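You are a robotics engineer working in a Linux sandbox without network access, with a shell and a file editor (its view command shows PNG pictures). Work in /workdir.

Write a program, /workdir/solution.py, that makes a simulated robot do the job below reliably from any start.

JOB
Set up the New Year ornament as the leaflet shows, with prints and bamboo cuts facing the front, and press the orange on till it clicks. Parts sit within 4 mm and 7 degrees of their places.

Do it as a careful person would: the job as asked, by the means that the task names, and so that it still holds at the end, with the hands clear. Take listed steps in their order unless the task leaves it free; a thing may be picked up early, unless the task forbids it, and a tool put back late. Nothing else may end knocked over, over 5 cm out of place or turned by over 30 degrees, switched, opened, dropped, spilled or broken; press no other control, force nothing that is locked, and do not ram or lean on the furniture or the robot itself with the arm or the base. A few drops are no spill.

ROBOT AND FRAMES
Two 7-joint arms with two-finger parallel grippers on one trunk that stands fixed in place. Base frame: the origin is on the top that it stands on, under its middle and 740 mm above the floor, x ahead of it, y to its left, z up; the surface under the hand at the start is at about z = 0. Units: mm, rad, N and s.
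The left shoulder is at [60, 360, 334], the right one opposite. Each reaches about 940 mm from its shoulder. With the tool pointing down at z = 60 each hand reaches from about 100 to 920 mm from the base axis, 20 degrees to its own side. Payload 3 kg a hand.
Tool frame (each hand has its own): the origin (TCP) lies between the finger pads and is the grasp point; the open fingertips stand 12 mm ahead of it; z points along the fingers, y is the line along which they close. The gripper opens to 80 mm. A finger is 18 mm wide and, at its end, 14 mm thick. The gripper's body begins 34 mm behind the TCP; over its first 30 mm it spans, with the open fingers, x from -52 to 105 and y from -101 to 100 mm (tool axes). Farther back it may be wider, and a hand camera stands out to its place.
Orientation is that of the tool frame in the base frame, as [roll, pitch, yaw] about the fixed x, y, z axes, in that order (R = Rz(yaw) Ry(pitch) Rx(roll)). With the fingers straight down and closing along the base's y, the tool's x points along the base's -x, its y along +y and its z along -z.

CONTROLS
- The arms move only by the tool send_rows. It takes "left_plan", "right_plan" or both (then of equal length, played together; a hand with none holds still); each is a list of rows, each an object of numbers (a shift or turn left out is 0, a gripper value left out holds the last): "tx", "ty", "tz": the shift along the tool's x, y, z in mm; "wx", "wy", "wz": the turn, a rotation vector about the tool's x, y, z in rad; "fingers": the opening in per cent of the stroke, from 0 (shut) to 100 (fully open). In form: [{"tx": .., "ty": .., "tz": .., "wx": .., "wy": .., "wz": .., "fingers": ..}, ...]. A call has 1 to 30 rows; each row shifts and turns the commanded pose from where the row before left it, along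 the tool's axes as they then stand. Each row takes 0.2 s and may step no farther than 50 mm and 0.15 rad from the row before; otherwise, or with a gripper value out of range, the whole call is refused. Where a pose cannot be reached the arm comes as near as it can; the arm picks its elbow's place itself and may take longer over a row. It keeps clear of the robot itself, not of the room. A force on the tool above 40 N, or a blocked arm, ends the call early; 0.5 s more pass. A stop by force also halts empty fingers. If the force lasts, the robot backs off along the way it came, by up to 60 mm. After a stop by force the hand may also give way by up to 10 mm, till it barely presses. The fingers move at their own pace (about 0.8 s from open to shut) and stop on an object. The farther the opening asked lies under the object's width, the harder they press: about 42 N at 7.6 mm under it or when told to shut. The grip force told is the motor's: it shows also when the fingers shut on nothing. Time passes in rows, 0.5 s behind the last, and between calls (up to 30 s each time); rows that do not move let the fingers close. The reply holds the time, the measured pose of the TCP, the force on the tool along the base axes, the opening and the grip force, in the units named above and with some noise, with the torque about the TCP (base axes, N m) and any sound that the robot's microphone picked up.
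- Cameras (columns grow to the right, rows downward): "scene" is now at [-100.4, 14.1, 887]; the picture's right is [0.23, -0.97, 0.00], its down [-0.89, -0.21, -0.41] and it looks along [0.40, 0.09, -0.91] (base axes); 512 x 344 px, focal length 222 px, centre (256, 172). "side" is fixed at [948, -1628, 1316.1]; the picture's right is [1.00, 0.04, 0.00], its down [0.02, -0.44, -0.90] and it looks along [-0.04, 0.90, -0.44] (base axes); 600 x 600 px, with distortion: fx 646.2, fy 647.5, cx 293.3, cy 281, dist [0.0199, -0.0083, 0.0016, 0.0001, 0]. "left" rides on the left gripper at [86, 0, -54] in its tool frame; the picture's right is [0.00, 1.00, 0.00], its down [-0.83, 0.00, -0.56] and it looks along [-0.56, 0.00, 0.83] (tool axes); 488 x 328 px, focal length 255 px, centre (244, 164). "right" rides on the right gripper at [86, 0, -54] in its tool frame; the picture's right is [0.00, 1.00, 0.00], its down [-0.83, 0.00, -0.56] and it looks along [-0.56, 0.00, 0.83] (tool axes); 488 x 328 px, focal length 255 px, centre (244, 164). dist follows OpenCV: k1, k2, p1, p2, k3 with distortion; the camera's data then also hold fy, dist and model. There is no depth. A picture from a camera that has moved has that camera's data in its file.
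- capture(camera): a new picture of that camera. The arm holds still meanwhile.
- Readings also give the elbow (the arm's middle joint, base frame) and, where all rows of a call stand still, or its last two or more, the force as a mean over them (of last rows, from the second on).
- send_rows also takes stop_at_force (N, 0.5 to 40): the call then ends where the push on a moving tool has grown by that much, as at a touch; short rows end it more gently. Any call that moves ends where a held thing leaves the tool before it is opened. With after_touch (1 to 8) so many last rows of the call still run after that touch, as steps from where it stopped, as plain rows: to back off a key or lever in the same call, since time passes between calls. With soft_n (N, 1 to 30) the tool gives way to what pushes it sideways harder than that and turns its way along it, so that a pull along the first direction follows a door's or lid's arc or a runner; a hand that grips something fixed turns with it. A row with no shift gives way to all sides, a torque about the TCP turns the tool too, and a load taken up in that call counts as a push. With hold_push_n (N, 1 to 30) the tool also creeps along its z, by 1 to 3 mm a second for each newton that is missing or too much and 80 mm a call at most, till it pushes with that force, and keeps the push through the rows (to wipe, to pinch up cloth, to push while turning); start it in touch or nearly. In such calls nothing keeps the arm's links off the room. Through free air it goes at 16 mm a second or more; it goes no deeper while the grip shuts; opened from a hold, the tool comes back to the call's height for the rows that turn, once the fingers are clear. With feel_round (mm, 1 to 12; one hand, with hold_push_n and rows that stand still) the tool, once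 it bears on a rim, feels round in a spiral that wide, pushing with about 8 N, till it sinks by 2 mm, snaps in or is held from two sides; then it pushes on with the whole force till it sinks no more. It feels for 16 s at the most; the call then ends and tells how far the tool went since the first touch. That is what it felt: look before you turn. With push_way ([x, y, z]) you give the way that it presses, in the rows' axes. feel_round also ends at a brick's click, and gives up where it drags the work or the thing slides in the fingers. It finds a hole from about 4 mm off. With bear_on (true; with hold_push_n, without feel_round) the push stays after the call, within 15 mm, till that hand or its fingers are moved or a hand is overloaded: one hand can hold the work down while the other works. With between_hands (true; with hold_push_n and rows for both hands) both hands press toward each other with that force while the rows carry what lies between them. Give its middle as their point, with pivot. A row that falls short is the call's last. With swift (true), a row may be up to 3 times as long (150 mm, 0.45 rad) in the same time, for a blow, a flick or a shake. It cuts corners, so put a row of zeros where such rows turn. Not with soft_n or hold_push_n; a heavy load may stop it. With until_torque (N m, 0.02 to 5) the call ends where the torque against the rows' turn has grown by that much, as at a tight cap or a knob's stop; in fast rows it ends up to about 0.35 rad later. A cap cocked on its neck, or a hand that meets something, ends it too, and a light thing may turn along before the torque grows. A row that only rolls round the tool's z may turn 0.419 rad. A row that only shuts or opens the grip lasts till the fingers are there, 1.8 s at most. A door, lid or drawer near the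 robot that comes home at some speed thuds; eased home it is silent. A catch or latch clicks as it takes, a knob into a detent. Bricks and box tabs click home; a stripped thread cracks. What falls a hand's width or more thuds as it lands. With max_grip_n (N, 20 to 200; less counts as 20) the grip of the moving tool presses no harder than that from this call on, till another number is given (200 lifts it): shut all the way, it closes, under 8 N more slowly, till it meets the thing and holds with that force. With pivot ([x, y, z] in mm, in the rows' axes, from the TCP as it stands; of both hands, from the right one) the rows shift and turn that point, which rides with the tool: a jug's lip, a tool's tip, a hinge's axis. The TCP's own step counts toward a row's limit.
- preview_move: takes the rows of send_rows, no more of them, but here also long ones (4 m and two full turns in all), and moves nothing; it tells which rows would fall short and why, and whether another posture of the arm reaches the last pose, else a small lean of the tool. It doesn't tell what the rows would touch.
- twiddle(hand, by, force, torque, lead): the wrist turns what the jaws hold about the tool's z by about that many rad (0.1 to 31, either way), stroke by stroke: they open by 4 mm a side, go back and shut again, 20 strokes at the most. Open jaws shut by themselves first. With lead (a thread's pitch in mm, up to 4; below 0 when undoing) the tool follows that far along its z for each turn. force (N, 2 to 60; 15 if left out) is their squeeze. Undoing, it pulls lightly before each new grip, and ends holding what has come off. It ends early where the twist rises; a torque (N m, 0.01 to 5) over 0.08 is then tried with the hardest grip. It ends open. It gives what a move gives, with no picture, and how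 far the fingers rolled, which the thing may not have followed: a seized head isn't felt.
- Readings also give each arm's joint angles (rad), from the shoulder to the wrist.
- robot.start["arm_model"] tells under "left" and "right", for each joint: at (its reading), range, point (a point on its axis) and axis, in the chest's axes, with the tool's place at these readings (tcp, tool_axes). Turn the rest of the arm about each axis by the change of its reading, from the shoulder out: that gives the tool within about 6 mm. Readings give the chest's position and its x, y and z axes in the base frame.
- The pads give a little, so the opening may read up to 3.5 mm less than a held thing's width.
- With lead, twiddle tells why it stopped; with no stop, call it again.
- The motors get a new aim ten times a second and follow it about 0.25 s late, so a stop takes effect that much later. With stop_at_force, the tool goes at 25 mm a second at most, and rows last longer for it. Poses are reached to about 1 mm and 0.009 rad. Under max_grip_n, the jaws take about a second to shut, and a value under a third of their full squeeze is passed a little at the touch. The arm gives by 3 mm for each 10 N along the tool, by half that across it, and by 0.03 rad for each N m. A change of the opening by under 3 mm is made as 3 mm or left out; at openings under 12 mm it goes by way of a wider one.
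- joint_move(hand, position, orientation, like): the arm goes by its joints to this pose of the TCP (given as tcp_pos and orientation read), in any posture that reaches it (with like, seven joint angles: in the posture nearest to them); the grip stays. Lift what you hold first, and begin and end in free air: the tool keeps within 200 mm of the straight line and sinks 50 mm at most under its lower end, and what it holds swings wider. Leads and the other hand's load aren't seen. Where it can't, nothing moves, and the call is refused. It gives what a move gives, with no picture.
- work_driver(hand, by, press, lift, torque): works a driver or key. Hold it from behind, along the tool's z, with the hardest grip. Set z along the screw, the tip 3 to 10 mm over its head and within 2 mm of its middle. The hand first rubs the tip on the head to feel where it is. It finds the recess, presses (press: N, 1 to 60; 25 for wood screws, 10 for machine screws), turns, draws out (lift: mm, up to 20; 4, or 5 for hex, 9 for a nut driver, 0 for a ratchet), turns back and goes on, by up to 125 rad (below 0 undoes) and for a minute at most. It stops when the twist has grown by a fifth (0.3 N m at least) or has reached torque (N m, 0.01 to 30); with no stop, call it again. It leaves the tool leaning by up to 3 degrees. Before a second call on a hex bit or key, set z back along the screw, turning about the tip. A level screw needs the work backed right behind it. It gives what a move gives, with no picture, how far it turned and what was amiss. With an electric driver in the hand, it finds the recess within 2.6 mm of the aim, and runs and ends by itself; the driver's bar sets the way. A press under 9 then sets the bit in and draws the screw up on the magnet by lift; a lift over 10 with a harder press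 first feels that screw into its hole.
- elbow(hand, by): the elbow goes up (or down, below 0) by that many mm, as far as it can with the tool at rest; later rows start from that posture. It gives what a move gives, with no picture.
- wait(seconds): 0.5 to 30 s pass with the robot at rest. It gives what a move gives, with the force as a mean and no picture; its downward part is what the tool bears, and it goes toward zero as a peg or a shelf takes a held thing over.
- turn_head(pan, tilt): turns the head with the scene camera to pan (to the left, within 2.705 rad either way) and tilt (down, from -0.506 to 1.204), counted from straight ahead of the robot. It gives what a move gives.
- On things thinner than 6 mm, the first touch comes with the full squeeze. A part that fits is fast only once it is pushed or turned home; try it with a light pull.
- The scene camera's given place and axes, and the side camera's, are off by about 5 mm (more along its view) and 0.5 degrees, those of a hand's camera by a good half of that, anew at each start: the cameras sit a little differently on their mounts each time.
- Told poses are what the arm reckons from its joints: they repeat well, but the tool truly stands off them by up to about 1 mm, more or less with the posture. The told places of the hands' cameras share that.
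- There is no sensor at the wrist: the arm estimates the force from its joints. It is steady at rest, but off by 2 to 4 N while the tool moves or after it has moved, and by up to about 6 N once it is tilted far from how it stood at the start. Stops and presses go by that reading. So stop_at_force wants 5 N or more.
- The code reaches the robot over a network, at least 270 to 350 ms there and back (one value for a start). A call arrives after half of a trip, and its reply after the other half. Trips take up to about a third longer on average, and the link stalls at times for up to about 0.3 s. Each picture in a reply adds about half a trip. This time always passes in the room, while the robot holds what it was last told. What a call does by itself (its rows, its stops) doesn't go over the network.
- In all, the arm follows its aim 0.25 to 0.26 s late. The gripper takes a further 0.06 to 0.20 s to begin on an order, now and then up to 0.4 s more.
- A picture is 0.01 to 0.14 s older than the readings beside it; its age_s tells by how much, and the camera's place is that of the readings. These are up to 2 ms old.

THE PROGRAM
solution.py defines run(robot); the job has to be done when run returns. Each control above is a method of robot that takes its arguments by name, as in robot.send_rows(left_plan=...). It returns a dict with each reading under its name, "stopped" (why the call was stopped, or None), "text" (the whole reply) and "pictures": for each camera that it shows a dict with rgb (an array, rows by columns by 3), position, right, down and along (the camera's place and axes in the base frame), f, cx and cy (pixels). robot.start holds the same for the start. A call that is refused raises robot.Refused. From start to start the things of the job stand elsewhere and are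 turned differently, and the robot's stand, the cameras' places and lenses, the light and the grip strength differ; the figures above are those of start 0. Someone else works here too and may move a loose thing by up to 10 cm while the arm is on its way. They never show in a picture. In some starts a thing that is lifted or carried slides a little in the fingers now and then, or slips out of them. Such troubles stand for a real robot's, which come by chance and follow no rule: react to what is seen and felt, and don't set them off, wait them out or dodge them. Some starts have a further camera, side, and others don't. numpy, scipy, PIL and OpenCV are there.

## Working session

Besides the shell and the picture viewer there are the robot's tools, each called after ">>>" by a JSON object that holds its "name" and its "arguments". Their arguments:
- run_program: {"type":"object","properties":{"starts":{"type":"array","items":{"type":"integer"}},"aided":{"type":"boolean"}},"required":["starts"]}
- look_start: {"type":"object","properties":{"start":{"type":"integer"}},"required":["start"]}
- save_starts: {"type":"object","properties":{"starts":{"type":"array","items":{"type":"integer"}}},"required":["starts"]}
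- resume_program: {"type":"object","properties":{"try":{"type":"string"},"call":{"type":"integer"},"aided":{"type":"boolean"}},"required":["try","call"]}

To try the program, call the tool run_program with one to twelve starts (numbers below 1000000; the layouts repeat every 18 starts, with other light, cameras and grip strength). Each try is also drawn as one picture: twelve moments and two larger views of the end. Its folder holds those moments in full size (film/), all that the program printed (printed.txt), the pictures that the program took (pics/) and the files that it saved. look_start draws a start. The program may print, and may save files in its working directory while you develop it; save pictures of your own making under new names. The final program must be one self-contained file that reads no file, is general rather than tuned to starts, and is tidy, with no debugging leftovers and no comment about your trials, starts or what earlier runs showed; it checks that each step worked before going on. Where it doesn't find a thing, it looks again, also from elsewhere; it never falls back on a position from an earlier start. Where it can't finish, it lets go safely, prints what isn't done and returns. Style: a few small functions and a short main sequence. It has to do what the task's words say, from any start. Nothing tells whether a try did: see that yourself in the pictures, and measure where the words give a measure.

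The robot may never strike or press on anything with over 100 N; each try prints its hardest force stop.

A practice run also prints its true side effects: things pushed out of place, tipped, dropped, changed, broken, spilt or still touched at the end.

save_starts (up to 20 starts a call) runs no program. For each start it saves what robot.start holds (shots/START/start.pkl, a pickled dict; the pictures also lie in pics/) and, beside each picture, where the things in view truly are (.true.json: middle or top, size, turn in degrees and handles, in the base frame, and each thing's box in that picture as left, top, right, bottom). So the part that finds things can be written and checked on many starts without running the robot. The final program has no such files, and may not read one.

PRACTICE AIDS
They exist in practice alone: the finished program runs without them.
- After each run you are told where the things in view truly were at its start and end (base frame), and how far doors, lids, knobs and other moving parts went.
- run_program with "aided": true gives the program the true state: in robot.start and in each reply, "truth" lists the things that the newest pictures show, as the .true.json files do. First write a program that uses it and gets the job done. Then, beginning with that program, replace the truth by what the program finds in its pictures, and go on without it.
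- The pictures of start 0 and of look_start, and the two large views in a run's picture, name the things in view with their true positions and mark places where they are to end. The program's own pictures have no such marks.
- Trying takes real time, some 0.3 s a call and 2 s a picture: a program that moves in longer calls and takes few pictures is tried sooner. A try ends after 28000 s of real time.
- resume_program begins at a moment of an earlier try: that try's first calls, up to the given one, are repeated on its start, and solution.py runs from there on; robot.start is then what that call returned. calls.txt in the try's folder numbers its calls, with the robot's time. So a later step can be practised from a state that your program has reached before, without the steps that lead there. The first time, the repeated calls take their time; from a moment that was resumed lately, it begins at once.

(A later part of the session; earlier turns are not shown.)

View /workdir/runs/043_start202/film.png

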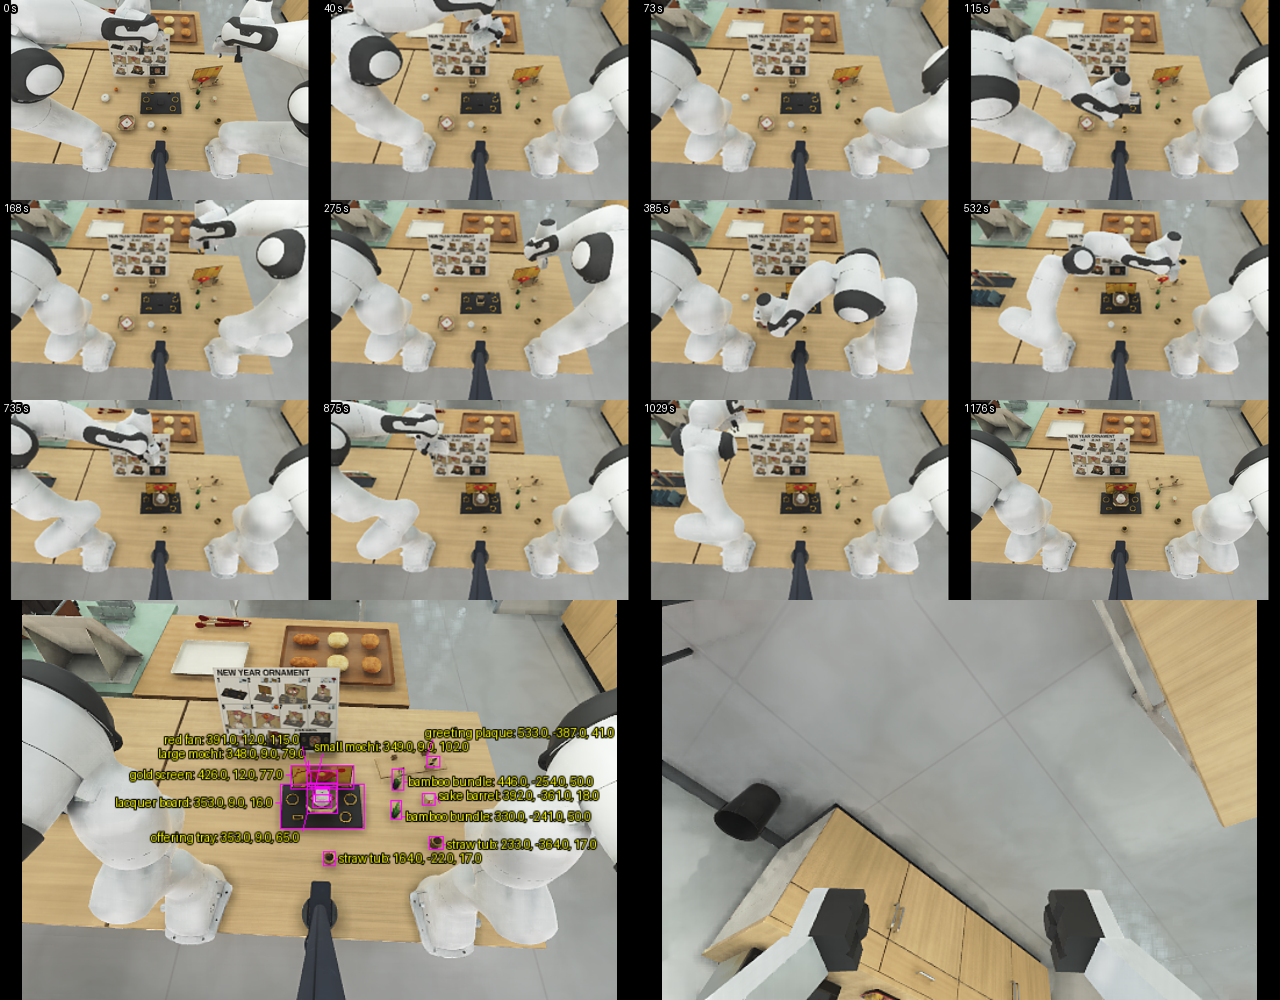

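View /workdir/runs/043_start201/film.png

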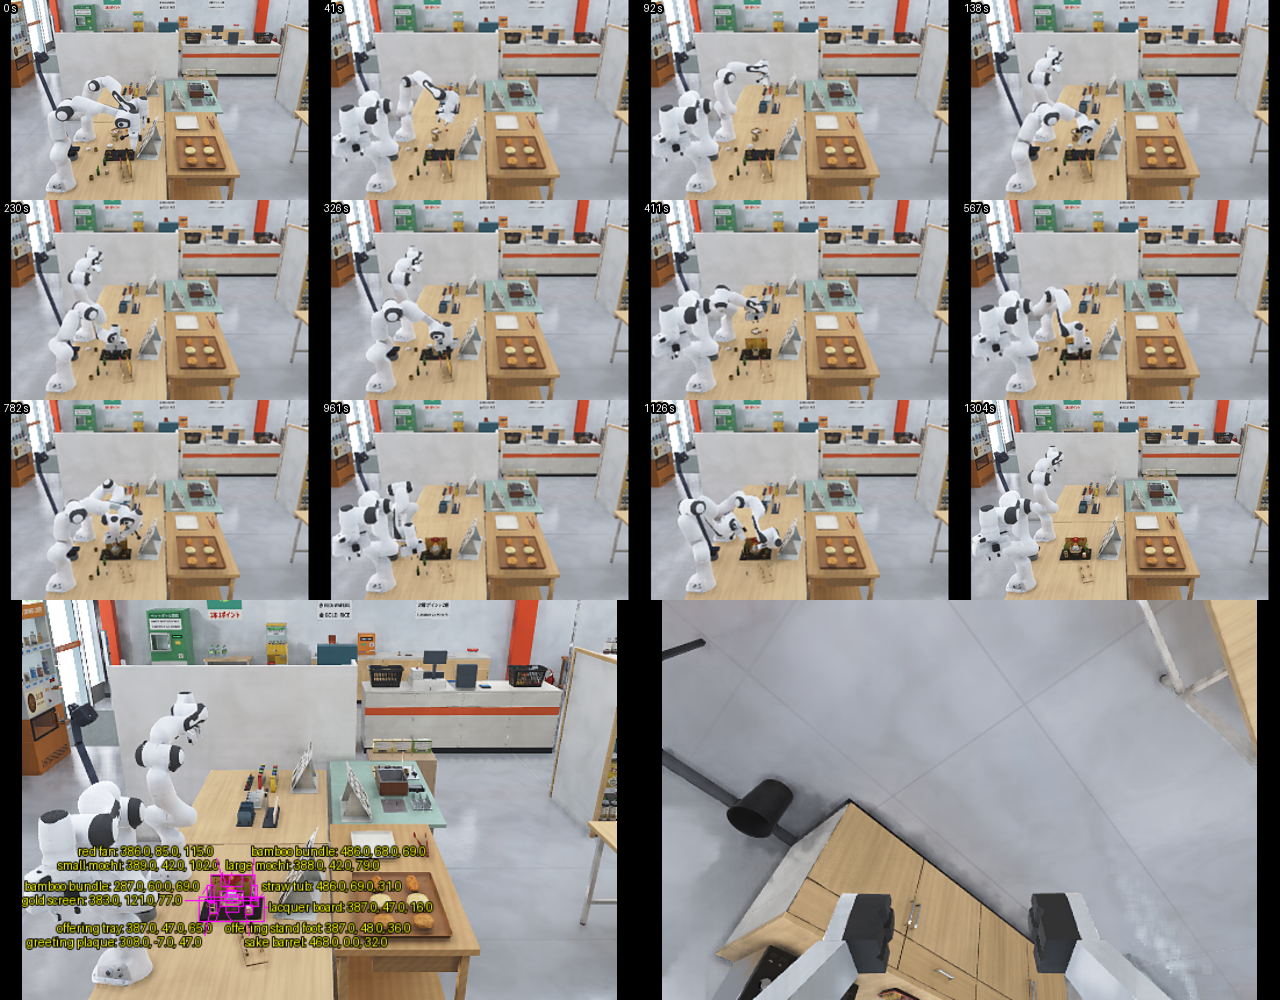

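```bash
cd /workdir; sed -n 284,312p src/f_motion*; cat src/h_grasp*; sed -n 1,140p src/i_job*
```

```text
            if len(Q):
                rooms = self.room(arm, Q, self.other(arm).rough_balls(PARKED) if others is None else others)
                options += [(c + 3 * np.exp(-room / 10), arm, q) for c, q, room in zip(cost, Q, rooms) if room > 3]
        for _, arm, q in sorted(options, key=lambda option: option[0])[:12:3]:
            try:
                if others is None:
                    self.make_way(arm)
                self.travel(arm, q)
                return arm
            except NoWay as trouble:
                print(f'Trying another view, as {trouble}.')
        return None

    def look(self, spot, distances, tilts, dislike, arms=None, subjects=()):
        """A list with a picture of the spot, or without where no hand gets there."""
        arm = self.aim_camera(arms or self.arms, np.array(spot, float), distances, tilts, dislike, subjects)
        return self.shoot(arm) if arm else []


def headroom(cell, tools, hand):
    """How far each tool has to go up till the hand (balls) is in free air."""
    spheres = carried(tools, hand)
    least = np.maximum(cell.floor + MARGIN + 4 - (spheres[..., 2] - spheres[..., 3]).min(-1), 0)
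    height, blocks = np.full(len(tools), np.inf), cell.blocks()
    for more in range(0, 220, 20):
        low = np.flatnonzero(height == np.inf)
        free = low[clearance(spheres[low] + np.outer(least[low] + more, [0, 0, 1, 0])[:, None], blocks) > MARGIN + 3]
        height[free] = least[free] + more
    return height
# ---------------------------------------------------------------- choosing a grasp

DOWN = np.diag([-1.0, 1.0, -1.0, 1.0])
SPARE_TO_TAKE = 9, 14, 22  # by how much the jaws may stand wider than the part
NEARLY_SHUT = 14
HEIGHTS = flat(z=np.array([0, 7, 15, 25, 40, 60, 90, 130])[:, None])
SIGHT = balls(2, np.linspace((80, 0, -49), (30, 0, -12), 14))  # from a hand's camera towards its fingers


@functools.cache
def grasps(kind, lying):
    """Tool poses in a thing's frame, widths, dislikes, and families: grasps that only its symmetry tells apart.

    A thing that lies is best taken so that it can be set upright; if need be, with the tips or by its ends."""
    jaws = [(flat(*point, heading * DEG), width, dislike, (k, heading % (kind.period or 1)))
            for k, (point, width, headings, dislike) in enumerate(kind.holds) for heading in headings]
    jaws += [(flat(*kind.shape.middle) @ UPRIGHT @ flat(yaw=heading * DEG), 2 * kind.shape.middle[2], 90, (-1, heading))
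             for heading in ACROSS if lying and kind in (FOOT, TUB, BARREL)]
    rows = [(T @ pose(turn=(0, pitch * DEG, 0)) @ DOWN @ flat(z=-back), width,
             dislike + back ** 2 / 16 + lying * T[2, 2] * max(abs(pitch - 10) - 40, 0) / 2, (*family, pitch, back))
            for T, width, dislike, family in jaws
            for pitch in range(-170, 190, 10) for back in range(0, 1 + 16 * lying, 4)]
    holds, widths, dislikes, families = map(np.array, zip(*rows))
    return holds, widths, dislikes, np.unique(families, axis=0, return_inverse=True)[1].ravel()


def hand_room(tools, widths, spares, blocks):
    """For each tool pose the opening that leaves the most room on the way down to it, and that room."""
    openings = np.clip(np.add.outer(spares, widths), NEARLY_SHUT, 80)
    rooms = np.tile(clearance(carried(HEIGHTS @ tools, HAND_BODY), blocks, far=12).min(0), (len(spares), 1))
    free = rooms[0] > -2
    for room, opening in zip(rooms, openings if free.any() else ()):
        fingers = finger_balls(HEIGHTS @ tools[free], opening[free])
        room[free] = np.minimum(room[free], clearance(fingers, blocks, far=12).min(0))
    best = (rooms + openings / 100).argmax(0), np.arange(len(tools))
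    return openings[best], rooms[best]


def swing_cost(a, b):
    """The dislike for carrying a part between two postures."""
    return 0.3 * dot((a - b) * JOINT_WEIGHTS, (a - b) * JOINT_WEIGHTS)


def postures_over(cell, arm, tools, lift, slack):
    """For each tool pose the best posture in free air from which to go straight down to it, and its cost."""
    height = np.maximum(headroom(cell, tools, arm.rough_hand()), lift)
    Q = arm.postures(flat(z=np.minimum([0 * height, height, height + 30 * (not slack)], 500)) @ tools)
    cost = arm.strain(Q).max(0) + norm(Q[2] - Q[0]) / 2 + bool(arm.load) * swing_cost(arm.q, Q[1])
    cost = np.nan_to_num(cost, nan=np.inf)
    few = np.argsort(cost, 1)[:, slice(30) if slack else slice(0, 21, 3)]
    Q, cost = np.nan_to_num(np.take_along_axis(Q[:2], few[None, ..., None], 2)), np.take_along_axis(cost, few, 1)
    low, parked = arm.rough_balls(Q[0]), cell.other(arm).rough_balls(PARKED)
    room = np.minimum.reduce([clearance(low[..., 5:16, :], cell.blocks(), 40) - 10, cell.robot_room(low, parked),
                              cell.room(arm, Q[1], parked)])
    cost = np.where(room > -slack, cost + 3 * np.exp(-np.maximum(room, -slack) / 10) + arm.balking(Q[0]), np.inf)
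    best = np.arange(len(tools)), cost.argmin(1)
    return Q[1][best], cost[best]


class Approaches:
    """Ways for the hands to come down to each of some tool poses, with their openings, postures and costs.

    They come from at least `lift` higher up; `slack` eases the arms' margins."""

    def __init__(self, cell, arms, tools, widths, spares, blocks, lift=0, slack=0):
        tilt = np.arccos(np.clip(-tools[:, 2, 2], -1, 1))
        steep, room, self.opening = tilt < 65 * DEG, np.full(len(tools), -np.inf), np.zeros(len(tools))
        if steep.any():
            self.opening[steep], room[steep] = hand_room(tools[steep], widths[steep], spares, blocks)
        free = room > (-0.7 if arms[0].load else 0.8)
        self.q, self.cost = np.zeros((len(arms), len(tools), 7)), np.full((len(arms), len(tools)), np.inf)
        for k, arm in enumerate(arms if free.any() else ()):
            self.q[k, free], cost = postures_over(cell, arm, tools[free], lift, slack)
            blind = clearance(carried(HEIGHTS[1] @ tools[free], SIGHT), blocks) < 0
            cost += 4 * blind + 6 * arm.dazzled()
            self.cost[k, free] = cost + 8 * np.exp(-room[free] / 3) + 2 * tilt[free] ** 2


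def blocks_with(cell, thing, T):
    """What is in the way once the thing stands at this pose."""
    return cell.blocks([thing]) + Thing(thing.kind, T).blocks()


def spare_to_leave(thing):
    """By how much the jaws may open to let go. Within the tray's rim they would wedge if they opened too far."""
    return (4, 7, 11) if thing.kind is LARGE else (7, 11)


def ways_to_take(cell, thing):
    """Where nothing else will do, the hand goes as near to the robot's body as the robot lets it."""
    holds, widths, *_ = grasps(thing.kind, not thing.standing())
    for slack in (0, 4, 8, 12):
        ways = Approaches(cell, cell.arms, thing.world() @ holds, widths, SPARE_TO_TAKE, cell.blocks() + MAST, 0, slack)
        if ways.cost.min() < np.inf or any(arm.balked for arm in cell.arms):
            break
    return ways


def ways_to_leave(cell, thing, goal, slacks=(0, 4)):
    holds, widths, *_ = grasps(thing.kind, not thing.standing())
    blocks, lift = blocks_with(cell, thing, goal), headroom(cell, goal[None], bulk(thing)) * (thing.kind is not BOARD)
    for slack in slacks:
        ways = Approaches(cell, cell.arms, goal @ holds, widths, spare_to_leave(thing), blocks, lift, slack)
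        if ways.cost.min() < np.inf:
            break
    return ways


class Pick:
    """The best grasp that serves both to take a thing and to set it at a goal; its cost is infinite if none does."""

    def __init__(self, cell, thing, goal=None):
        holds, widths, dislikes, family = grasps(thing.kind, not thing.standing())
        self.thing, self.taking = thing, ways_to_take(cell, thing)
        costs = self.taking.cost + dislikes
        if goal is not None:
            leaving = self.leaving = ways_to_leave(cell, thing, goal)
            for a, k in np.argwhere(costs < np.inf):
                alike = a, family == family[k]
                costs[a, k] += (leaving.cost[alike] + swing_cost(self.taking.q[a, k], leaving.q[alike])).min()
        a, k = np.unravel_index(costs.argmin(), costs.shape)
        self.arm, self.q, self.cost = cell.arms[a], self.taking.q[a, k], costs[a, k]
        self.hold, self.width, self.opening = holds[k], widths[k], self.taking.opening[k]


def shoves(cell, thing):
    """Ways to push a part with the fingertips to where it has more room: cost, arm, posture, first and last pose."""
    dots, blocks = apply(thing.T, thing.shape.dots[:200]), cell.blocks([thing]) + MAST
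    spare, heading, pitch = grid((13, 25), range(0, 360, 30), (-40, -30, -15, 0, 30, 45, 60)).T
    leaning = frame(spin(Y, pitch * DEG), 0 * Z) @ DOWN @ flat(z=-8)
    tips = flat(-spare, 0, dots[:, 2].min() + 13, heading * DEG) @ leaning
    for lane in flat(*thing.centre()[:2], 0, np.arange(0, 360, 20) * DEG):
        way = flat(*np.outer(lane[:3, 0], range(0, 75, 5)))
        room = clearance(carried(way, balls(0, dots)), blocks + cell.body, -np.inf, 90)
        if room.min() > min(room[0] - 1, 2) and room[-1] > room[0] + 5:
            along, aside, _ = apply(inv(lane), dots).T
            first = lane @ flat(along[abs(aside) < 20].min()) @ tips
            coming, going = (Approaches(cell, cell.arms, tools, 0 * spare, [NEARLY_SHUT], in_way, slack=12)
                             for tools, in_way in ((first, blocks + thing.blocks()), (way[-1] @ first, blocks)))
            for a, k in np.argwhere(coming.cost + going.cost < np.inf):
                cost = coming.cost[a, k] + going.cost[a, k] - room[-1] / 5
                yield cost, cell.arms[a], coming.q[a, k], first[k], way[-1] @ first[k]


def ways_to_place(cell, arm, poses):
    """Ways to set the held thing at each of these poses, which differ only in where it faces."""
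    return Approaches(cell, [arm], poses @ inv(arm.load.T), np.full(len(poses), arm.span), spare_to_leave(arm.load),
                      blocks_with(cell, arm.load, poses[0]), slack=4.5)


def plan_place(cell, arm, goal):
    """The posture over the goal and the opening to let go with. A thing that is alike all round is turned to suit."""
    thing = arm.load
    turns = flat(yaw=np.arange(0, 360, thing.kind.period or 10) * DEG)
    ways = ways_to_place(cell, arm, goal @ turns)
    cost = ways.cost[0]
    if cost.min() == np.inf:
        raise NoWay(f'the hand has no room to set the {thing.name} there')
    thing.T = thing.T @ inv(turns[cost.argmin()])
    return ways.q[0, cost.argmin()], ways.opening[cost.argmin()]


def free_spots(cell):
    """Roomy spots on the table, the best first, each as poses that face all ways."""
    spots = grid(range(200, 601, 40), range(-520, 521, 40), [0])
    room = clearance(balls(0, spots + 12 * Z)[:, None], cell.blocks() + cell.body, -np.inf, 130)
    worth, fit_for_use = room - norm(spots - [380, 0, 0]) / 12, (room > 65) & on_table(cell.table + [0, 0, 70], spots)
    spots = peaks(flat(*spots[fit_for_use].T), worth[fit_for_use], 14, 90, np.pi)
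    return spots[:, None] @ flat(yaw=np.arange(0, 360, 30) * DEG)


def stopover(cell, thing, *ways):
    """A pose on a free spot where the thing can be handled with a good grasp of each of these ways."""
    (holds, widths, *_), options = grasps(thing.kind, not thing.standing()), []
    for poses in free_spots(cell):
        cost = 0
        for way in ways:
            good = np.argsort(way.cost.min(0) + 99 * (holds[:, 2, 2] > -np.cos(65 * DEG)))[:16]
            there = Approaches(cell, cell.arms, (poses[:, None] @ holds[good]).reshape(-1, 4, 4),
                               np.tile(widths[good], len(poses)), SPARE_TO_TAKE, cell.blocks([thing]))
            costs = there.cost.reshape(2, len(poses), -1) + way.cost[:, None, good]
            cost = cost + (costs.min((0, 2)) if thing.kind.period else np.full(len(poses), costs.min()))
        options += [(cost.min(), poses[cost.argmin()])] * int(cost.min() < np.inf)
        if len(options) == 3:
            break
    if not options:
        raise NoWay(f'there is no free spot for the {thing.name}')
    return min(options, key=lambda option: option[0])[1]
# ---------------------------------------------------------------- taking and setting a part

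FAST, SLID = np.array([[0.3, 0.4, 0.3, DEG, 0.3 * DEG, DEG], [4, 0.4, 4, DEG, 5 * DEG, DEG]])  # play in the fingers
NUDGES = [(0, 0), (0, 0), (1.3, 0.4), (-1.3, -0.4), (-0.4, 1.3), (0.4, -1.3), (2.6, 0), (-2.6, 0)]


class Seat:
    """A part's place on its base; `depth` is how far it sinks into or onto what holds it there."""

    def __init__(self, thing, base, place, depth):
        self.thing, self.base, self.place, self.depth, self.tries = thing, base, place, depth, 0

    def goal(self):
        front = self.base if self.base.kind.period else self.base.chain()[0]
        return flat(*self.base.world()[:3, 3], yaw_of(front.world())) @ self.place

    def miss(self):
        """How far the part is beside and above its place, and by how many degrees it is tilted and turned."""
        T, period = inv(self.goal()) @ self.thing.world(), self.thing.kind.period * DEG
        turn = abs((yaw_of(T) + period / 2) % period - period / 2) if period else 0
        return np.array([norm(T[:2, 3]), T[2, 3], np.arccos(min(T[2, 2], 1)) / DEG, turn / DEG])

    def taken(self, above=2.5):
        return (abs(self.miss()) < (3, above, 5.5, 5)).all()

    def accept(self):
        """Takes the part as resting on its base, whatever height and slight tilt the pictures gave."""
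        T = self.thing.world()
        axes = T[:3, :3] if self.thing.kind in SLOTS else spin(Z, yaw_of(T))
        self.thing.attach(self.thing.parent, frame(axes, [*T[:2, 3], self.goal()[2, 3]]))


def seize(cell, pick, force):
    """Brings the hand down to a thing, as its camera guides it, and shuts the fingers."""
    arm, thing, shots = pick.arm, pick.thing, []
    if pick.cost == np.inf:
        raise NoWay(f'no hand has room to take the {thing.name}')
    cell.make_way(arm)
    cell.travel(arm, pick.q)
    cell.grip(arm, pick.opening)
    above = apply(thing.world(), thing.shape.corners)[:, 2].max() + 25 - (thing.world() @ pick.hold)[2, 3]
    on_its_own = leeway(2, 3, 0.7, 0.1) if thing.standing() else leeway(2, 8, tilt=2)
    play = leeway(1, 1, 0.5, 0.5) if thing.parent else on_its_own
    for height in (above, 0, None):
        shots += cell.shoot(arm)
        fit(shots, [thing], cell.things, {thing: play})
        LOG('take', cell, thing, shots[-1:])
        faint = height != 0 or thing.kind is PLAQUE or arm.dazzled() and thing.kind in (LARGE, SMALL)
        if seen(cell, shots[-1:], thing) < (-0.1 if faint else 0.3):
            raise Lost(thing)
        if thing.parent and shifted(cell, shots, thing.chain()[0]):
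            raise Lost(thing)
        if height is not None:
            cell.reach(arm, flat(z=height) @ thing.world() @ pick.hold, suspect=thing, stop_at_force=BUMP)
    cell.grip(arm, 0, max_grip_n=force)
    LOG('gripped %s %.1f of %.1f pitch %.0f cost %.0f' % (arm.side, arm.width, pick.width, np.arcsin(pick.hold[2, 0]) / DEG, pick.cost), cell, thing, [])
    if not max((pick.width - 4.5) * thing.standing(), 0.35 * pick.width) < arm.width < pick.width + 3:
        cell.grip(arm, pick.opening)
        raise Lost(thing)


def along_pads(T):
    """What the shut fingers allow of a move in the tool's frame: they centre a part and square it up."""
    shift, turn = twist(T).reshape(2, 3)
    return pose(shift * (X + Z), turn * Y)


def draw_out(cell, arm):
    """Slides the held part, just off the ground, from under whatever would be in the way of lifting it."""
    spheres = np.vstack([carried(arm.load.world(), balls(0, arm.load.shape.dots[:300])),
                         carried(arm.tool, HAND_BODY), finger_balls(arm.tool, arm.width)])
    distance, heading = grid((0, 12, 24, 36, 50, 70), range(0, 360, 20)).T
    share, height = np.r_[0.2, 0.4, 0.6, 0.8, [1] * 16], np.r_[[2] * 4, np.arange(2, 80, 5)]
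    x, y = distance * np.cos(heading * DEG), distance * np.sin(heading * DEG)
    ways = flat(np.outer(x, share), np.outer(y, share), height)
    pinch = np.maximum(2 - clearance(carried(ways, spheres), cell.blocks(), -np.inf, 2), 0).sum(1)
    LOG('draw out %.0f, pinch %.1f -> %.1f' % (distance[np.argmin(pinch + distance / 15)], pinch[0], pinch[np.argmin(pinch + distance / 15)]), cell, None, None)
    cell.reach(arm, flat(z=2) @ arm.aim)
    cell.slide(arm, ways[np.argmin(pinch + distance / 15), 4] @ flat(z=-2) @ arm.aim, step=4, stop_at_force=TOUCH)


def take(cell, pick):
    """Picks a part up."""
    arm, thing = pick.arm, pick.thing
    seize(cell, pick, GRIP)
    lying = not thing.standing()
    thing.T = along_pads(inv(arm.tool) @ thing.world() @ pick.hold) @ inv(pick.hold)
    thing.parent, arm.slip.T, arm.load, arm.span = arm.slip, np.eye(4), thing, min(pick.width, arm.width + 4.5)
    if lying:
        draw_out(cell, arm)
    cell.rise(arm)


def shove(cell, thing, arm, q, first, last):
    """Pushes a part along the ground with the fingertips."""
    cell.make_way(arm)
    cell.travel(arm, q)
    cell.grip(arm, NEARLY_SHUT)
    LOG('shove %s %s -> %s' % (arm.side, first[:3, 3], last[:3, 3]), cell, thing, [])
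    cell.reach(arm, flat(z=40) @ first, stop_at_force=BUMP)
    cell.reach(arm, first, suspect=thing, stop_at_force=BUMP)
    thing.lost = True
    cell.slide(arm, last, step=3, stop_at_force=TOUCH)
    thing.T = flat(*(arm.tool - first)[:2, 3]) @ thing.T
    cell.slide(arm, flat(*unit((first - last)[:3, 3]) * 6) @ arm.aim)
    cell.rise(arm)
    find_again(cell, thing)


def slides(cell, shots, arm):
    """Guesses at how the load may have slid in the fingers. Some parts can roll, and no tilt shows on the orange."""
    thing, up = arm.load, arm.tool[2, :3] * (X + Z)
    tips, rolls = (0.1 if thing.kind is FRUIT else 1), (1 if thing.kind in (TRAY, BAMBOO) else 0.01)
    across, down, tilt, roll = grid(range(-10, 11), range(-8, 20), (-4, 0, 4), (-12, 0, 12)).T
    moves = frame(spin(Y, tilt * tips * DEG), np.outer(across, np.cross(Y, up)) - np.outer(down, up))
    poses = moves @ thing.T @ flat(yaw=roll * rolls * DEG)
    scores = sum(shot.edge_match(thing, cell.things, arm.slip.world() @ poses) for shot in shots)
    loose = {arm.slip: SLID * [1, 1, 1, 1, tips, 1], thing: leeway(0.01, 5 * rolls, tilt=0.01)}
    return [(T, loose) for T in (thing.T, *peaks(poses, scores, 3, 3, np.pi))]


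def watch(cell, arms, seat):
    """Measures the held part against its base. The hand's own camera cannot tell how a sheet has slid."""
    shots, thing, slip = cell.shoot(*arms), seat.thing, arms[0].slip
    slip.T = np.eye(4)
    guesses = slides(cell, shots, arms[0]) if arms[1:] or thing.kind not in SHEETS else []
    best_fit(cell, shots, thing, seat.base, [(thing.T, {slip: FAST}), *guesses])
    thing.T, slip.T = along_pads(slip.T) @ thing.T, slip.T @ inv(along_pads(slip.T))
    LOG('watch', cell, thing, shots, seat)
    return shots


def steer(arm, goal):
    """The tool pose that takes the load to the goal. A slight turn is left out, as it would be less exact."""
    now = arm.load.world()
    if apart(now, goal)[1] * max(arm.load.shape.radius, 50) < 0.7:
        return frame(arm.aim[:3, :3], arm.tool[:3, 3] + goal[:3, 3] - now[:3, 3])
    return arm.reckoned(goal @ inv(now) @ arm.stance.T)
```

```bash
cd /workdir && cat cs.py; ls runs/043_start202/pics | grep png | wc -l; ls runs/043_start201/pics | grep png | wc -l; grep -n "left the tool" runs/043_start201/calls.txt | cut -c1-200; head -5 runs/043_start201/calls.txt | cut -c1-200; cat src/g_find*
```

```text
"""python cs.py run from to [cols] [scale]: contact sheet of a run's pictures"""
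import sys,glob,cv2,numpy as np
run,a,b=sys.argv[1],int(sys.argv[2]),int(sys.argv[3]); cols=int(sys.argv[4]) if sys.argv[4:] else 5; k=float(sys.argv[5]) if sys.argv[5:] else .75
fs=sorted([(int(f.split('/')[-1].split('_')[0]),f) for f in glob.glob(f'runs/{run}/pics/*.png')]); ims=[]
for n,f in fs:
    if a<=n<=b and ('left' in f or 'right' in f):
        im=cv2.resize(cv2.imread(f),None,fx=k,fy=k,interpolation=cv2.INTER_AREA); cv2.putText(im,f.split('/')[-1][:-4],(3,14),0,.5,(255,0,255),2); ims.append(im)
while len(ims)%cols: ims.append(ims[0]*0)
cv2.imwrite('pics/cs.png',np.vstack([np.hstack(ims[i:i+cols]) for i in range(0,len(ims),cols)])); print(len(ims))
150
193
1 0.9 s send_rows
2 2.5 s send_rows
3 3.6 s send_rows
4 4.8 s send_rows
5 6.9 s joint_move
# ---------------------------------------------------------------- finding the things

ON_TABLE = leeway(10, 15, lift=0.05, tilt=0.02)
CLEAR = 0.88  # the merit from which a thing counts as seen
EVERYWHERE = np.array([[20, -700], [800, 740]])
FIRST = operator.itemgetter(0)


def likeness(shots, kind, poses, dots=1500):
    return sum(np.array(shot.likeness(kind, poses, dots)) for shot in shots)


def merit(shots, thing, things, lenience=0):
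    """How well the pictures bear a thing out, by its edges and, less, by its colours."""
    (score,), (area,) = likeness(shots, thing.kind, thing.world()[None])
    share, count = support(shots, [thing], things, lenience)
    return share * count / (count + 15) + min(score / (area + 50), 2) / 4 * (1 - lenience)


def peaks(poses, scores, count, distance, angle=np.pi, axes=(0,)):
    """The best poses that differ from each other, in place or by the way that one of these axes points."""
    best = []
    for k in np.argsort(-scores)[:5000]:
        alike = [poses[best, :3, axis] @ poses[k, :3, axis] >= np.cos(angle) for axis in axes]
        if len(best) < count and not np.all([norm(poses[best, :3, 3] - poses[k, :3, 3]) < distance, *alike], 0).any():
            best.append(k)
    return poses[best]


def climb(shots, kind, poses, moves):
    """Takes each pose to where the colours match best, by ever smaller shares of the moves about its middle."""
    moves, middle = np.diag(moves * [1, 1, 1, 1, 1, kind.period > 0])[moves > 0], flat(*kind.shape.middle)
    moves, poses, scores = np.vstack([np.zeros(6), moves, -moves]), poses.copy(), np.zeros(len(poses))
    for scale, dots in ((0.6, 500), (0.3, 1000), (0.12, 1500)):
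        steps, moving = middle @ pose(*np.split(moves * scale, 2, 1)) @ inv(middle), np.arange(len(poses))
        for _ in range(8):
            near = poses[moving, None] @ steps
            found = likeness(shots, kind, near.reshape(-1, 4, 4), dots)[0].reshape(len(near), -1)
            poses[moving], scores[moving] = near[np.arange(len(near)), found.argmax(1)], found.max(1)
            moving = moving[found.argmax(1) > 0]
            if not len(moving):
                break
    return poses, scores


def level_moves(step, degrees):
    return np.array([step, step, 0, 0, 0, degrees * DEG])


def odd_spots(shots, things, area, step, levels, rests):
    """Each of the rests on each spot where the pictures show something unknown, on the table or a known thing."""
    spots = grid(*(np.arange(low, high, step) for low, high in area.T), np.add(levels, 8))
    odd = np.nansum([shot.strangeness(spots) - 0.8 for shot in shots], 0) > 0
    spots = spots[odd & on_table(shots[0].table, spots)]
    blocks = MAST + [b for thing in things for b in thing.blocks()]
    borne = clearance(balls(0, spots - 10 * Z)[:, None], blocks) < 0
    spots = spots[borne & (clearance(balls(5, spots)[:, None], blocks, -np.inf) >= 0)]
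    return (flat(*(spots - 8 * Z).T)[:, None] @ rests).reshape(-1, 4, 4)


def settle(shots, thing, things):
    """Turns a standing thing to where it fits the pictures best. Gives its merit."""
    kind, tried = thing.kind, []
    poses, scores = climb(shots, kind, flat(*thing.world()[:3, 3], kind.yaws), level_moves(4, 8))
    starts = peaks(poses, scores, 4, np.inf, min(kind.period / 6, 25) * DEG)
    for T, reaches in [(T, (4, 2.5, 1.5)) for T in starts] + [(starts[0], (12, 8, 6, 4, 2.5, 1.5))]:
        thing.attach(thing.parent, T)
        fit(shots, [thing], things, {thing: ON_TABLE}, reaches)
        tried.append((merit(shots, thing, things), thing.T))
    best, thing.T = max(tried, key=FIRST)
    return best


def in_view(shots, kind, poses, dots):
    """Those of the poses that the pictures show enough of, and their scores; poor ones are rated by the pixel."""
    score, area = likeness(shots, kind, poses, dots)
    shown = area > kind.shape.area / 100
    return poses[shown], np.maximum(score[shown], score[shown] / area[shown])


def standing(shots, kind, things, area):
    """Matches, each with its merit, for a thing that stands on the table between two corners."""
    step, wide = np.clip(kind.shape.radius / 5, 5, 20), np.ptp(kind.shape.corners[:, :2], axis=0).max() > 50
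    poses = odd_spots(shots, things, area, step, [0], flat(yaw=kind.yaws[:None if wide else 1]))
    poses = peaks(*in_view(shots, kind, poses, 60 + int(kind.shape.radius)), 10, 4 * step, 40 * DEG)
    if len(poses):
        poses = climb(shots, kind, poses, level_moves(step, 15))[0]
        for T in peaks(*in_view(shots, kind, poses, 1500), 3, kind.shape.radius):
            match = Thing(kind, T)
            yield settle(shots, match, things + [match]), match


def unlikelihood(match, things):
    """What speaks against a pose: that it reaches into known things, or that it touches nothing."""
    dots = carried(match.T, balls(0, match.shape.dots[:400]))
    room = clearance(dots[:, None], [b for thing in things for b in thing.blocks()])
    return 2 * np.mean(room < -3) + max(room.min() - 5, 0) / 20


def fallen(shots, kind, things, area):
    """The same for a thing that lies in any way, perhaps on another. The foot is alike from both ends."""
    turns = grid(range(0, 360, 20), range(0, 91 if kind is FOOT else 181, 45), range(0, kind.period or 1, 45))
    heading, tilt, roll = turns[(turns[:, 1] % 180 > 0) | (turns[:, 2] == 0)].T * DEG
    rests, step = kind.resting(spin(Z, heading) @ spin(X, tilt) @ spin(Z, roll)), np.clip(kind.shape.radius / 5, 6, 20)
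    poses, axes = odd_spots(shots, things, area, step, range(0, 120, 5), rests), (0, 2) if kind.period else (2,)
    if len(poses):
        poses = peaks(poses, likeness(shots, kind, poses, 120)[0], 80, 3 * step, 35 * DEG, axes)
        for T in peaks(*climb(shots, kind, poses, leeway(step, 20)), 20, 12, 25 * DEG, axes):
            match = Thing(kind, T)
            fit(shots, [match], things + [match], {match: leeway(4, 10)}, (4, 3, 2, 1.5))
            yield merit(shots, match, things + [match]) - unlikelihood(match, things), match


def matches(shots, searches, things, area):
    """What the searches (way, kind) find besides the known things."""
    for shot in shots:
        shot.set_backdrop(things)
    for search, kind in searches if shots else ():
        yield from search(shots, kind, things, area)


def evidence(shots, match, things):
    """How much of the pictures a match explains, with some favour for one that stands."""
    trial = Thing(match.kind, match.T)
    fit(shots, [trial], things + [trial], {trial: leeway(1, 0.1)}, (2.5, 1.5))
    share, count = support(shots, [trial], things + [trial])
    amount = count * (1.5 * share - 0.5) + likeness(shots, trial.kind, trial.T[None])[0, 0] / 20
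    return amount + 0.18 * abs(amount) * match.standing()


def two_views(cell, thing, distances):
    """Pictures of a thing's place from its front and from another side."""
    spot = thing.centre()
    shots = cell.look(spot, distances, (15, 30), lambda towards: 3 * towards @ thing.world()[:3, 1], subjects=[thing])
    way = sum(unit((shot.camera()[:3, 3] - spot) * [1, 1, 0]) for shot in shots) + 0 * X
    return shots + cell.look(spot, distances, (25, 40), lambda towards: 3 * (towards @ way) ** 2, subjects=[thing])


def examine(cell, match, searches, things):
    """Looks at a match from close by. Gives the merit of what it turns out to be, and that."""
    shots = two_views(cell, match, (220, 280, 340, 450))
    found = list(matches(shots, searches, things, match.centre()[:2] + [[-50], [50]]))
    score, match = max(found, key=lambda pair: evidence(shots, pair[1], things), default=(0, match))
    LOG('examine %s %.2f %s' % (match.name, score, match.T[:3, 2:].T.ravel()), cell, None, None)
    return score, match


def find(cell, shots, searches, things, near=None):
    """The pose of a thing. What is not clear or may have fallen is examined, and the hands look elsewhere.

    The longer nothing better turns up, the less will do."""
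    name, examined = searches[0][1].name, []
    needed = {LEAFLET.name: 0.6, BOARD.name: 0.75, HOLDER.name: 0.8}.get(name, CLEAR)
    spots = grid((220, 500), (-450, -150, 150, 450), [0])
    if near is not None:
        spots = [near, *sorted(spots, key=lambda spot: norm(spot - near))]
    for looks, spot in enumerate([*spots, *spots]):
        doubtful = []
        for score, match in matches(shots, searches, things, EVERYWHERE):
            if score > 1 and near is None:
                return match.T
            if score > needed - 0.4 and all(norm(match.centre() - other.centre()) > 40 for _, other in examined):
                doubtful.append((score, match))
        if doubtful:
            score, match = max(doubtful, key=FIRST)
            LOG('find %s %.2f %s' % (name, score, match.T[:3, 2:].T.ravel()), cell, None, None)
            if score > needed and near is None:
                return match.T
            examined.append(examine(cell, match, searches, things))
        if examined and max(examined, key=FIRST)[0] > needed - 0.35 * min(looks / 12, 1) ** 2:
            return max(examined, key=FIRST)[1].T
        way = unit(np.r_[DICE.normal(size=2), 0])
        shots = shots[-2:] + cell.look(spot, (400, 470), (15, 30), lambda towards: 3 * towards @ way)
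    raise Trouble(f'the {name} is nowhere to be seen')


def seen(cell, shots, thing):
    """The merit of a thing where it is believed to be. All the others become the pictures' backdrop."""
    for shot in shots:
        shot.set_backdrop([other for other in cell.things if other is not thing])
    return merit(shots, thing, cell.things)


def best_fit(cell, shots, thing, base, guesses):
    """Fits a part and its base from each guess (pose, leeways). The first holds unless another is clearly better.

    They are compared with lenience, as the hand shades the part. Gives the merit of the best."""
    common = {shot.stance: leeway(0.7, 0.1) for shot in shots} | {base: leeway(0.3, 0.3, 0.01, 0.01)}
    common[base.chain()[0]] = leeway(1.5, 0.7, 0.01, 0.01)
    seen(cell, shots, thing)
    before, merits, results = {node: node.T for node in [*common, *thing.chain()]}, [], []
    for T, loose in guesses:
        for node in before:
            node.T = T if node is thing else before[node]
        fit(shots, [thing, *base.chain()], cell.things, common | loose, (6, 4, 3, 2, 1.5, 1.5))
        merits.append(sum(merit([shot], thing, cell.things, 0.45) for shot in shots))
        results.append({node: node.T for node in before})
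    LOG('guesses %s' % np.round(np.array(merits) * 100), cell, None, None)
    for node, T in results[np.argmax([merits[0] + 0.12, *merits[1:]])].items():
        node.T = T
    return merit(shots, thing, cell.things)


def measure(cell, shots, thing):
    """Fits a part that has been let go; a flat one may lean in its slot. Gives its merit."""
    guesses = [(thing.T @ pose(Y * lean / 3, X * lean * DEG), {thing: leeway(1.5, 3, tilt=1.5)})
               for lean in ((0, -3, 3) if thing.kind in SLOTS else (0,))]
    return best_fit(cell, shots, thing, thing.parent or cell.board, guesses)


def shifted(cell, shots, base):
    """Whether the pictures show that the board or the holder is no longer about where it was."""
    before = base.T
    fit(shots, [base], cell.things, {base: leeway(2, 1)})
    (share, count), base.T = support(shots, [base], cell.things), before
    return count > 100 and share < 0.25


def find_again(cell, thing, doubtful=None):
    """Looks for a thing that was moved or has fallen. What it bears comes along, the doubtful part only perhaps."""
    for _ in range(2 * bool(thing.parent)):
        shots = two_views(cell, thing, (200, 260, 340))
        if measure(cell, shots, thing) > 0.55:
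            thing.lost = False
            return
        if shifted(cell, shots, thing.chain()[0]):
            find_again(cell, thing.chain()[0], thing)
    group = [thing] + [other for other in cell.things if thing in other.chain()[:-1]]
    guises = [joined([(part.kind, inv(thing.world()) @ part.world()) for part in group if part is not left_out])
              for left_out in dict.fromkeys([None, doubtful])]
    searches = list(itertools.product([standing] if thing in (cell.board, cell.holder) else [standing, fallen], guises))
    others, near = [other for other in cell.things if other not in group], thing.centre() * [1, 1, 0]
    thing.attach(None, find(cell, two_views(cell, thing, (350, 420)), searches, others, near))
    thing.lost = False
    LOG('found again', cell, thing, [])


def front_view(cell, thing):
    back = thing.world()[:3, 1]
    return cell.look(thing.centre(), (190, 230, 270), (40, 50), lambda towards: 4 * towards @ back, subjects=[thing])


def from_front(shots, thing):
    """Those of the pictures that show a thing's front."""
    return [shot for shot in shots if unit(shot.camera()[:3, 3] - thing.centre()) @ thing.world()[:3, 1] < -0.33]


def study(cell, thing):
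    """Makes out from close by which way a standing thing faces."""
    shots = []
    for _ in range(4):
        shots += front_view(cell, thing)
        if not shots or seen(cell, shots, thing) < 0.2 or settle(shots, thing, cell.things) < 0.7:
            raise Lost(thing)
        LOG('study', cell, thing, shots)
        if from_front(shots, thing):
            return


def learn_table(cell, shots):
    """Takes each camera's colour balance and the table's outline from the first pictures."""
    top = []
    for arm in cell.arms:
        points, colours = map(np.vstack, zip(*[shot.bare_table() for shot in shots if shot.arm is arm]))
        table = np.median(colours[(points[:, 0] > 50) & (abs(points[:, 1]) < 450)], 0)
        pads = np.median([shot.pad_colour() for shot in shots if shot.arm is arm], 0)
        arm.gain = np.float32(table / TABLE if table.max() < 248 else pads / PAD)
        top.append(points[agreement(tint(colours / arm.gain), tint(table / arm.gain)) > -1, :2])
    cells, counts = np.unique(np.vstack(top) // 30, axis=0, return_counts=True)
    cell.table = ConvexHull(cells[counts > 2] * 30 + 15).equations
    for shot in shots:
        shot.balance()
        shot.table = cell.table


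def overview(cell):
    """Pictures of the whole table from high up."""
    shots, cell.floor = [], ABOVE_ALL
    for arm in cell.arms:
        arm.gain = np.ones(3, np.float32)
        cell.grip(arm, 80)
        cell.reach(arm, flat(z=max(0, 380 - arm.aim[2, 3])) @ arm.aim)
    for arm in cell.arms:
        cell.park(arm)
    for arm in cell.arms:
        side = np.sign(arm.points[0, 1])
        for x, y in ((180, 100), (330, 500), (540, 300), (440, -60)):
            shots += cell.look([x, side * y, 0], (470, 520), (0, 15, 30), lambda towards: -8 * towards[:, 2], [arm])
        cell.park(arm)
    if len({shot.arm for shot in shots}) < 2:
        raise Trouble('a hand gets no view of the table')
    learn_table(cell, shots)
    return shots


def calibrate(cell, board, shots):
    """Finds how the cameras sit on the hands, from their own pads and from views of the board all round.

    These views are added to the shots."""
    pads, close = Thing(PADS, flat(z=5000)), [copy.copy(shot) for shot in shots]  # apart from all else
    for shot in close:
        shot.stance = pads
    for arm in cell.arms:
        ways = np.zeros((1, 3))
        for tilt in (0, 40, 40, 50):
            for shot in cell.look(board.T[:3, 3], (250, 290), [tilt],
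                                  lambda towards: 3 * np.maximum(towards @ ways.T, 0).sum(1), [arm]):
                shots.append(shot)
                ways = np.vstack([ways, unit((shot.camera() - board.T)[:3, 3] * [1, 1, 0]) * (tilt > 0)])
        cell.park(arm)
    loose = {board: leeway(4, 2, 0.05, 0.02), **{arm.mount: leeway(4, 0.5) for arm in cell.arms}}
    fit(shots, [board], cell.things, loose, (5, 4, 3, 2))
    loose |= {shot.stance: leeway(0.5, 0.07) for shot in shots}
    fit(shots + close, [board, pads], cell.things + [pads], loose, (7, 5, 3, 2, 1.5, 1.5))


def survey(cell):
    """Finds every thing on the table."""
    things = cell.things = []
    shots = overview(cell)
    board = cell.board = Thing(BOARD, find(cell, shots, [(standing, BOARD)], things))
    things.append(board)
    loose = {board: leeway(8, 3, 0.05, 0.02), **{arm.mount: leeway(4, 0.5) for arm in cell.arms}}
    fit(shots, [board], things, loose, (6, 4, 3, 2, 1.5))
    filled = joined([(HOLDER, flat()), *SLOTS.items()])
    holder = cell.holder = Thing(HOLDER, find(cell, shots, [(standing, filled)], things))
    things += [holder] + [Thing(kind, T, holder) for kind, T in SLOTS.items()]
    cell.leaflet = Thing(LEAFLET, find(cell, shots, [(standing, LEAFLET)], things))
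    things.append(cell.leaflet)
    cell.floor = FREE_AIR
    calibrate(cell, board, shots)
    fit(shots, things[1:5], things, {holder: ON_TABLE})
    for kind in (TRAY, FOOT, LARGE, SMALL, FRUIT, BAMBOO, BAMBOO, BARREL, TUB, TUB):
        things.append(Thing(kind, find(cell, shots, [(standing, kind)], things)))
    LOG('survey', cell, None, [])
```

```bash
cd /workdir && ls runs/043_start202/pics | grep png | tr '\n' ' ' | sed 's/.png//g' | cut -c900-1800; echo; python cs.py 043_start202 88 111 6 0.6; cp pics/cs.png pics/cs202.png; python cs.py 043_start201 138 172 7 0.55
```

```text
 421_left 431_left 435_left 440_left 443_left 448_left 451_left 454_left 459_left 463_left 466_left 469_left 472_left 475_left 479_left 487_left 490_left 493_left 496_left 499_left 504_left 507_left 510_left 513_left 518_left 521_left 525_left 528_left 533_left 537_left 541_left 545_left 549_left 553_left 556_left 560_left 564_left 568_left 571_left 576_left 582_left 586_left 589_left 592_left 598_left 601_left 604_left 607_left 611_left 614_left 617_left 620_left 624_left 627_left 630_left 633_left 

6
14
```

View /workdir/pics/cs202.png

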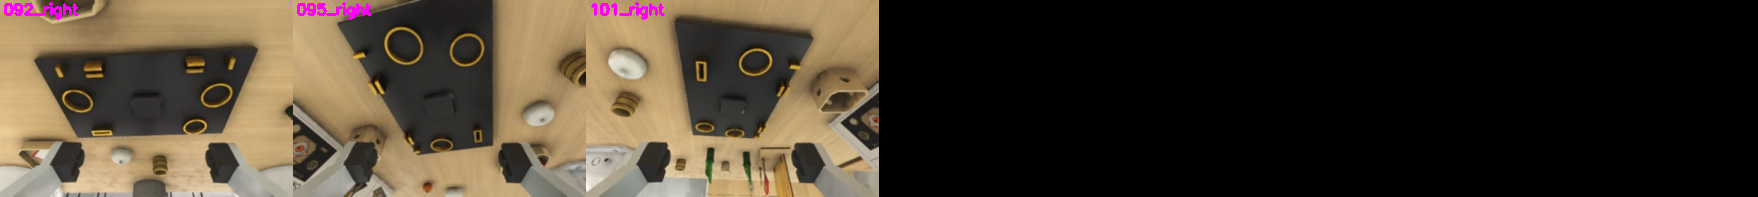

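View /workdir/pics/cs.png

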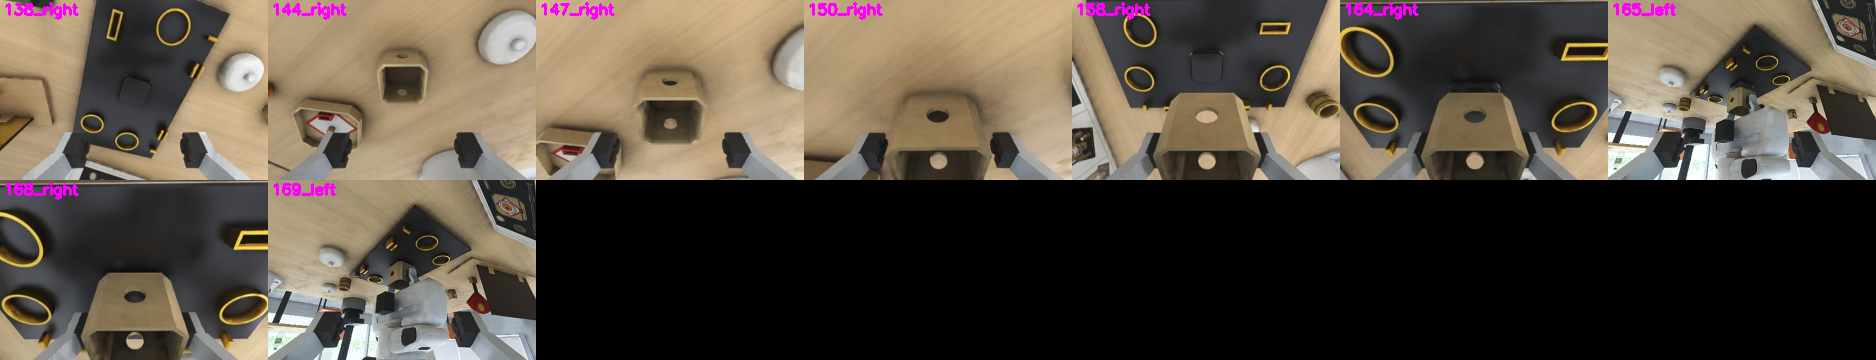

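```bash
cd /workdir && python cs.py 043_start202 415 500 6 0.6; cp pics/cs.png pics/cs202.png; python cs.py 043_start201 575 700 7 0.55; sed -n 385,400p runs/043_start202/calls.txt | tr '\n' ';'
```

```text
24
35
385 724.1 s capture;386 726.2 s joint_move;387 728.1 s joint_move;388 729.4 s wait;389 729.7 s capture;390 734.7 s joint_move;391 736.6 s joint_move;392 737.9 s wait;393 738.2 s capture;394 743.9 s joint_move;395 745.2 s wait;396 745.5 s capture;397 751.9 s joint_move;398 754.4 s joint_move;399 755.8 s joint_move;400 757.1 s wait;
```

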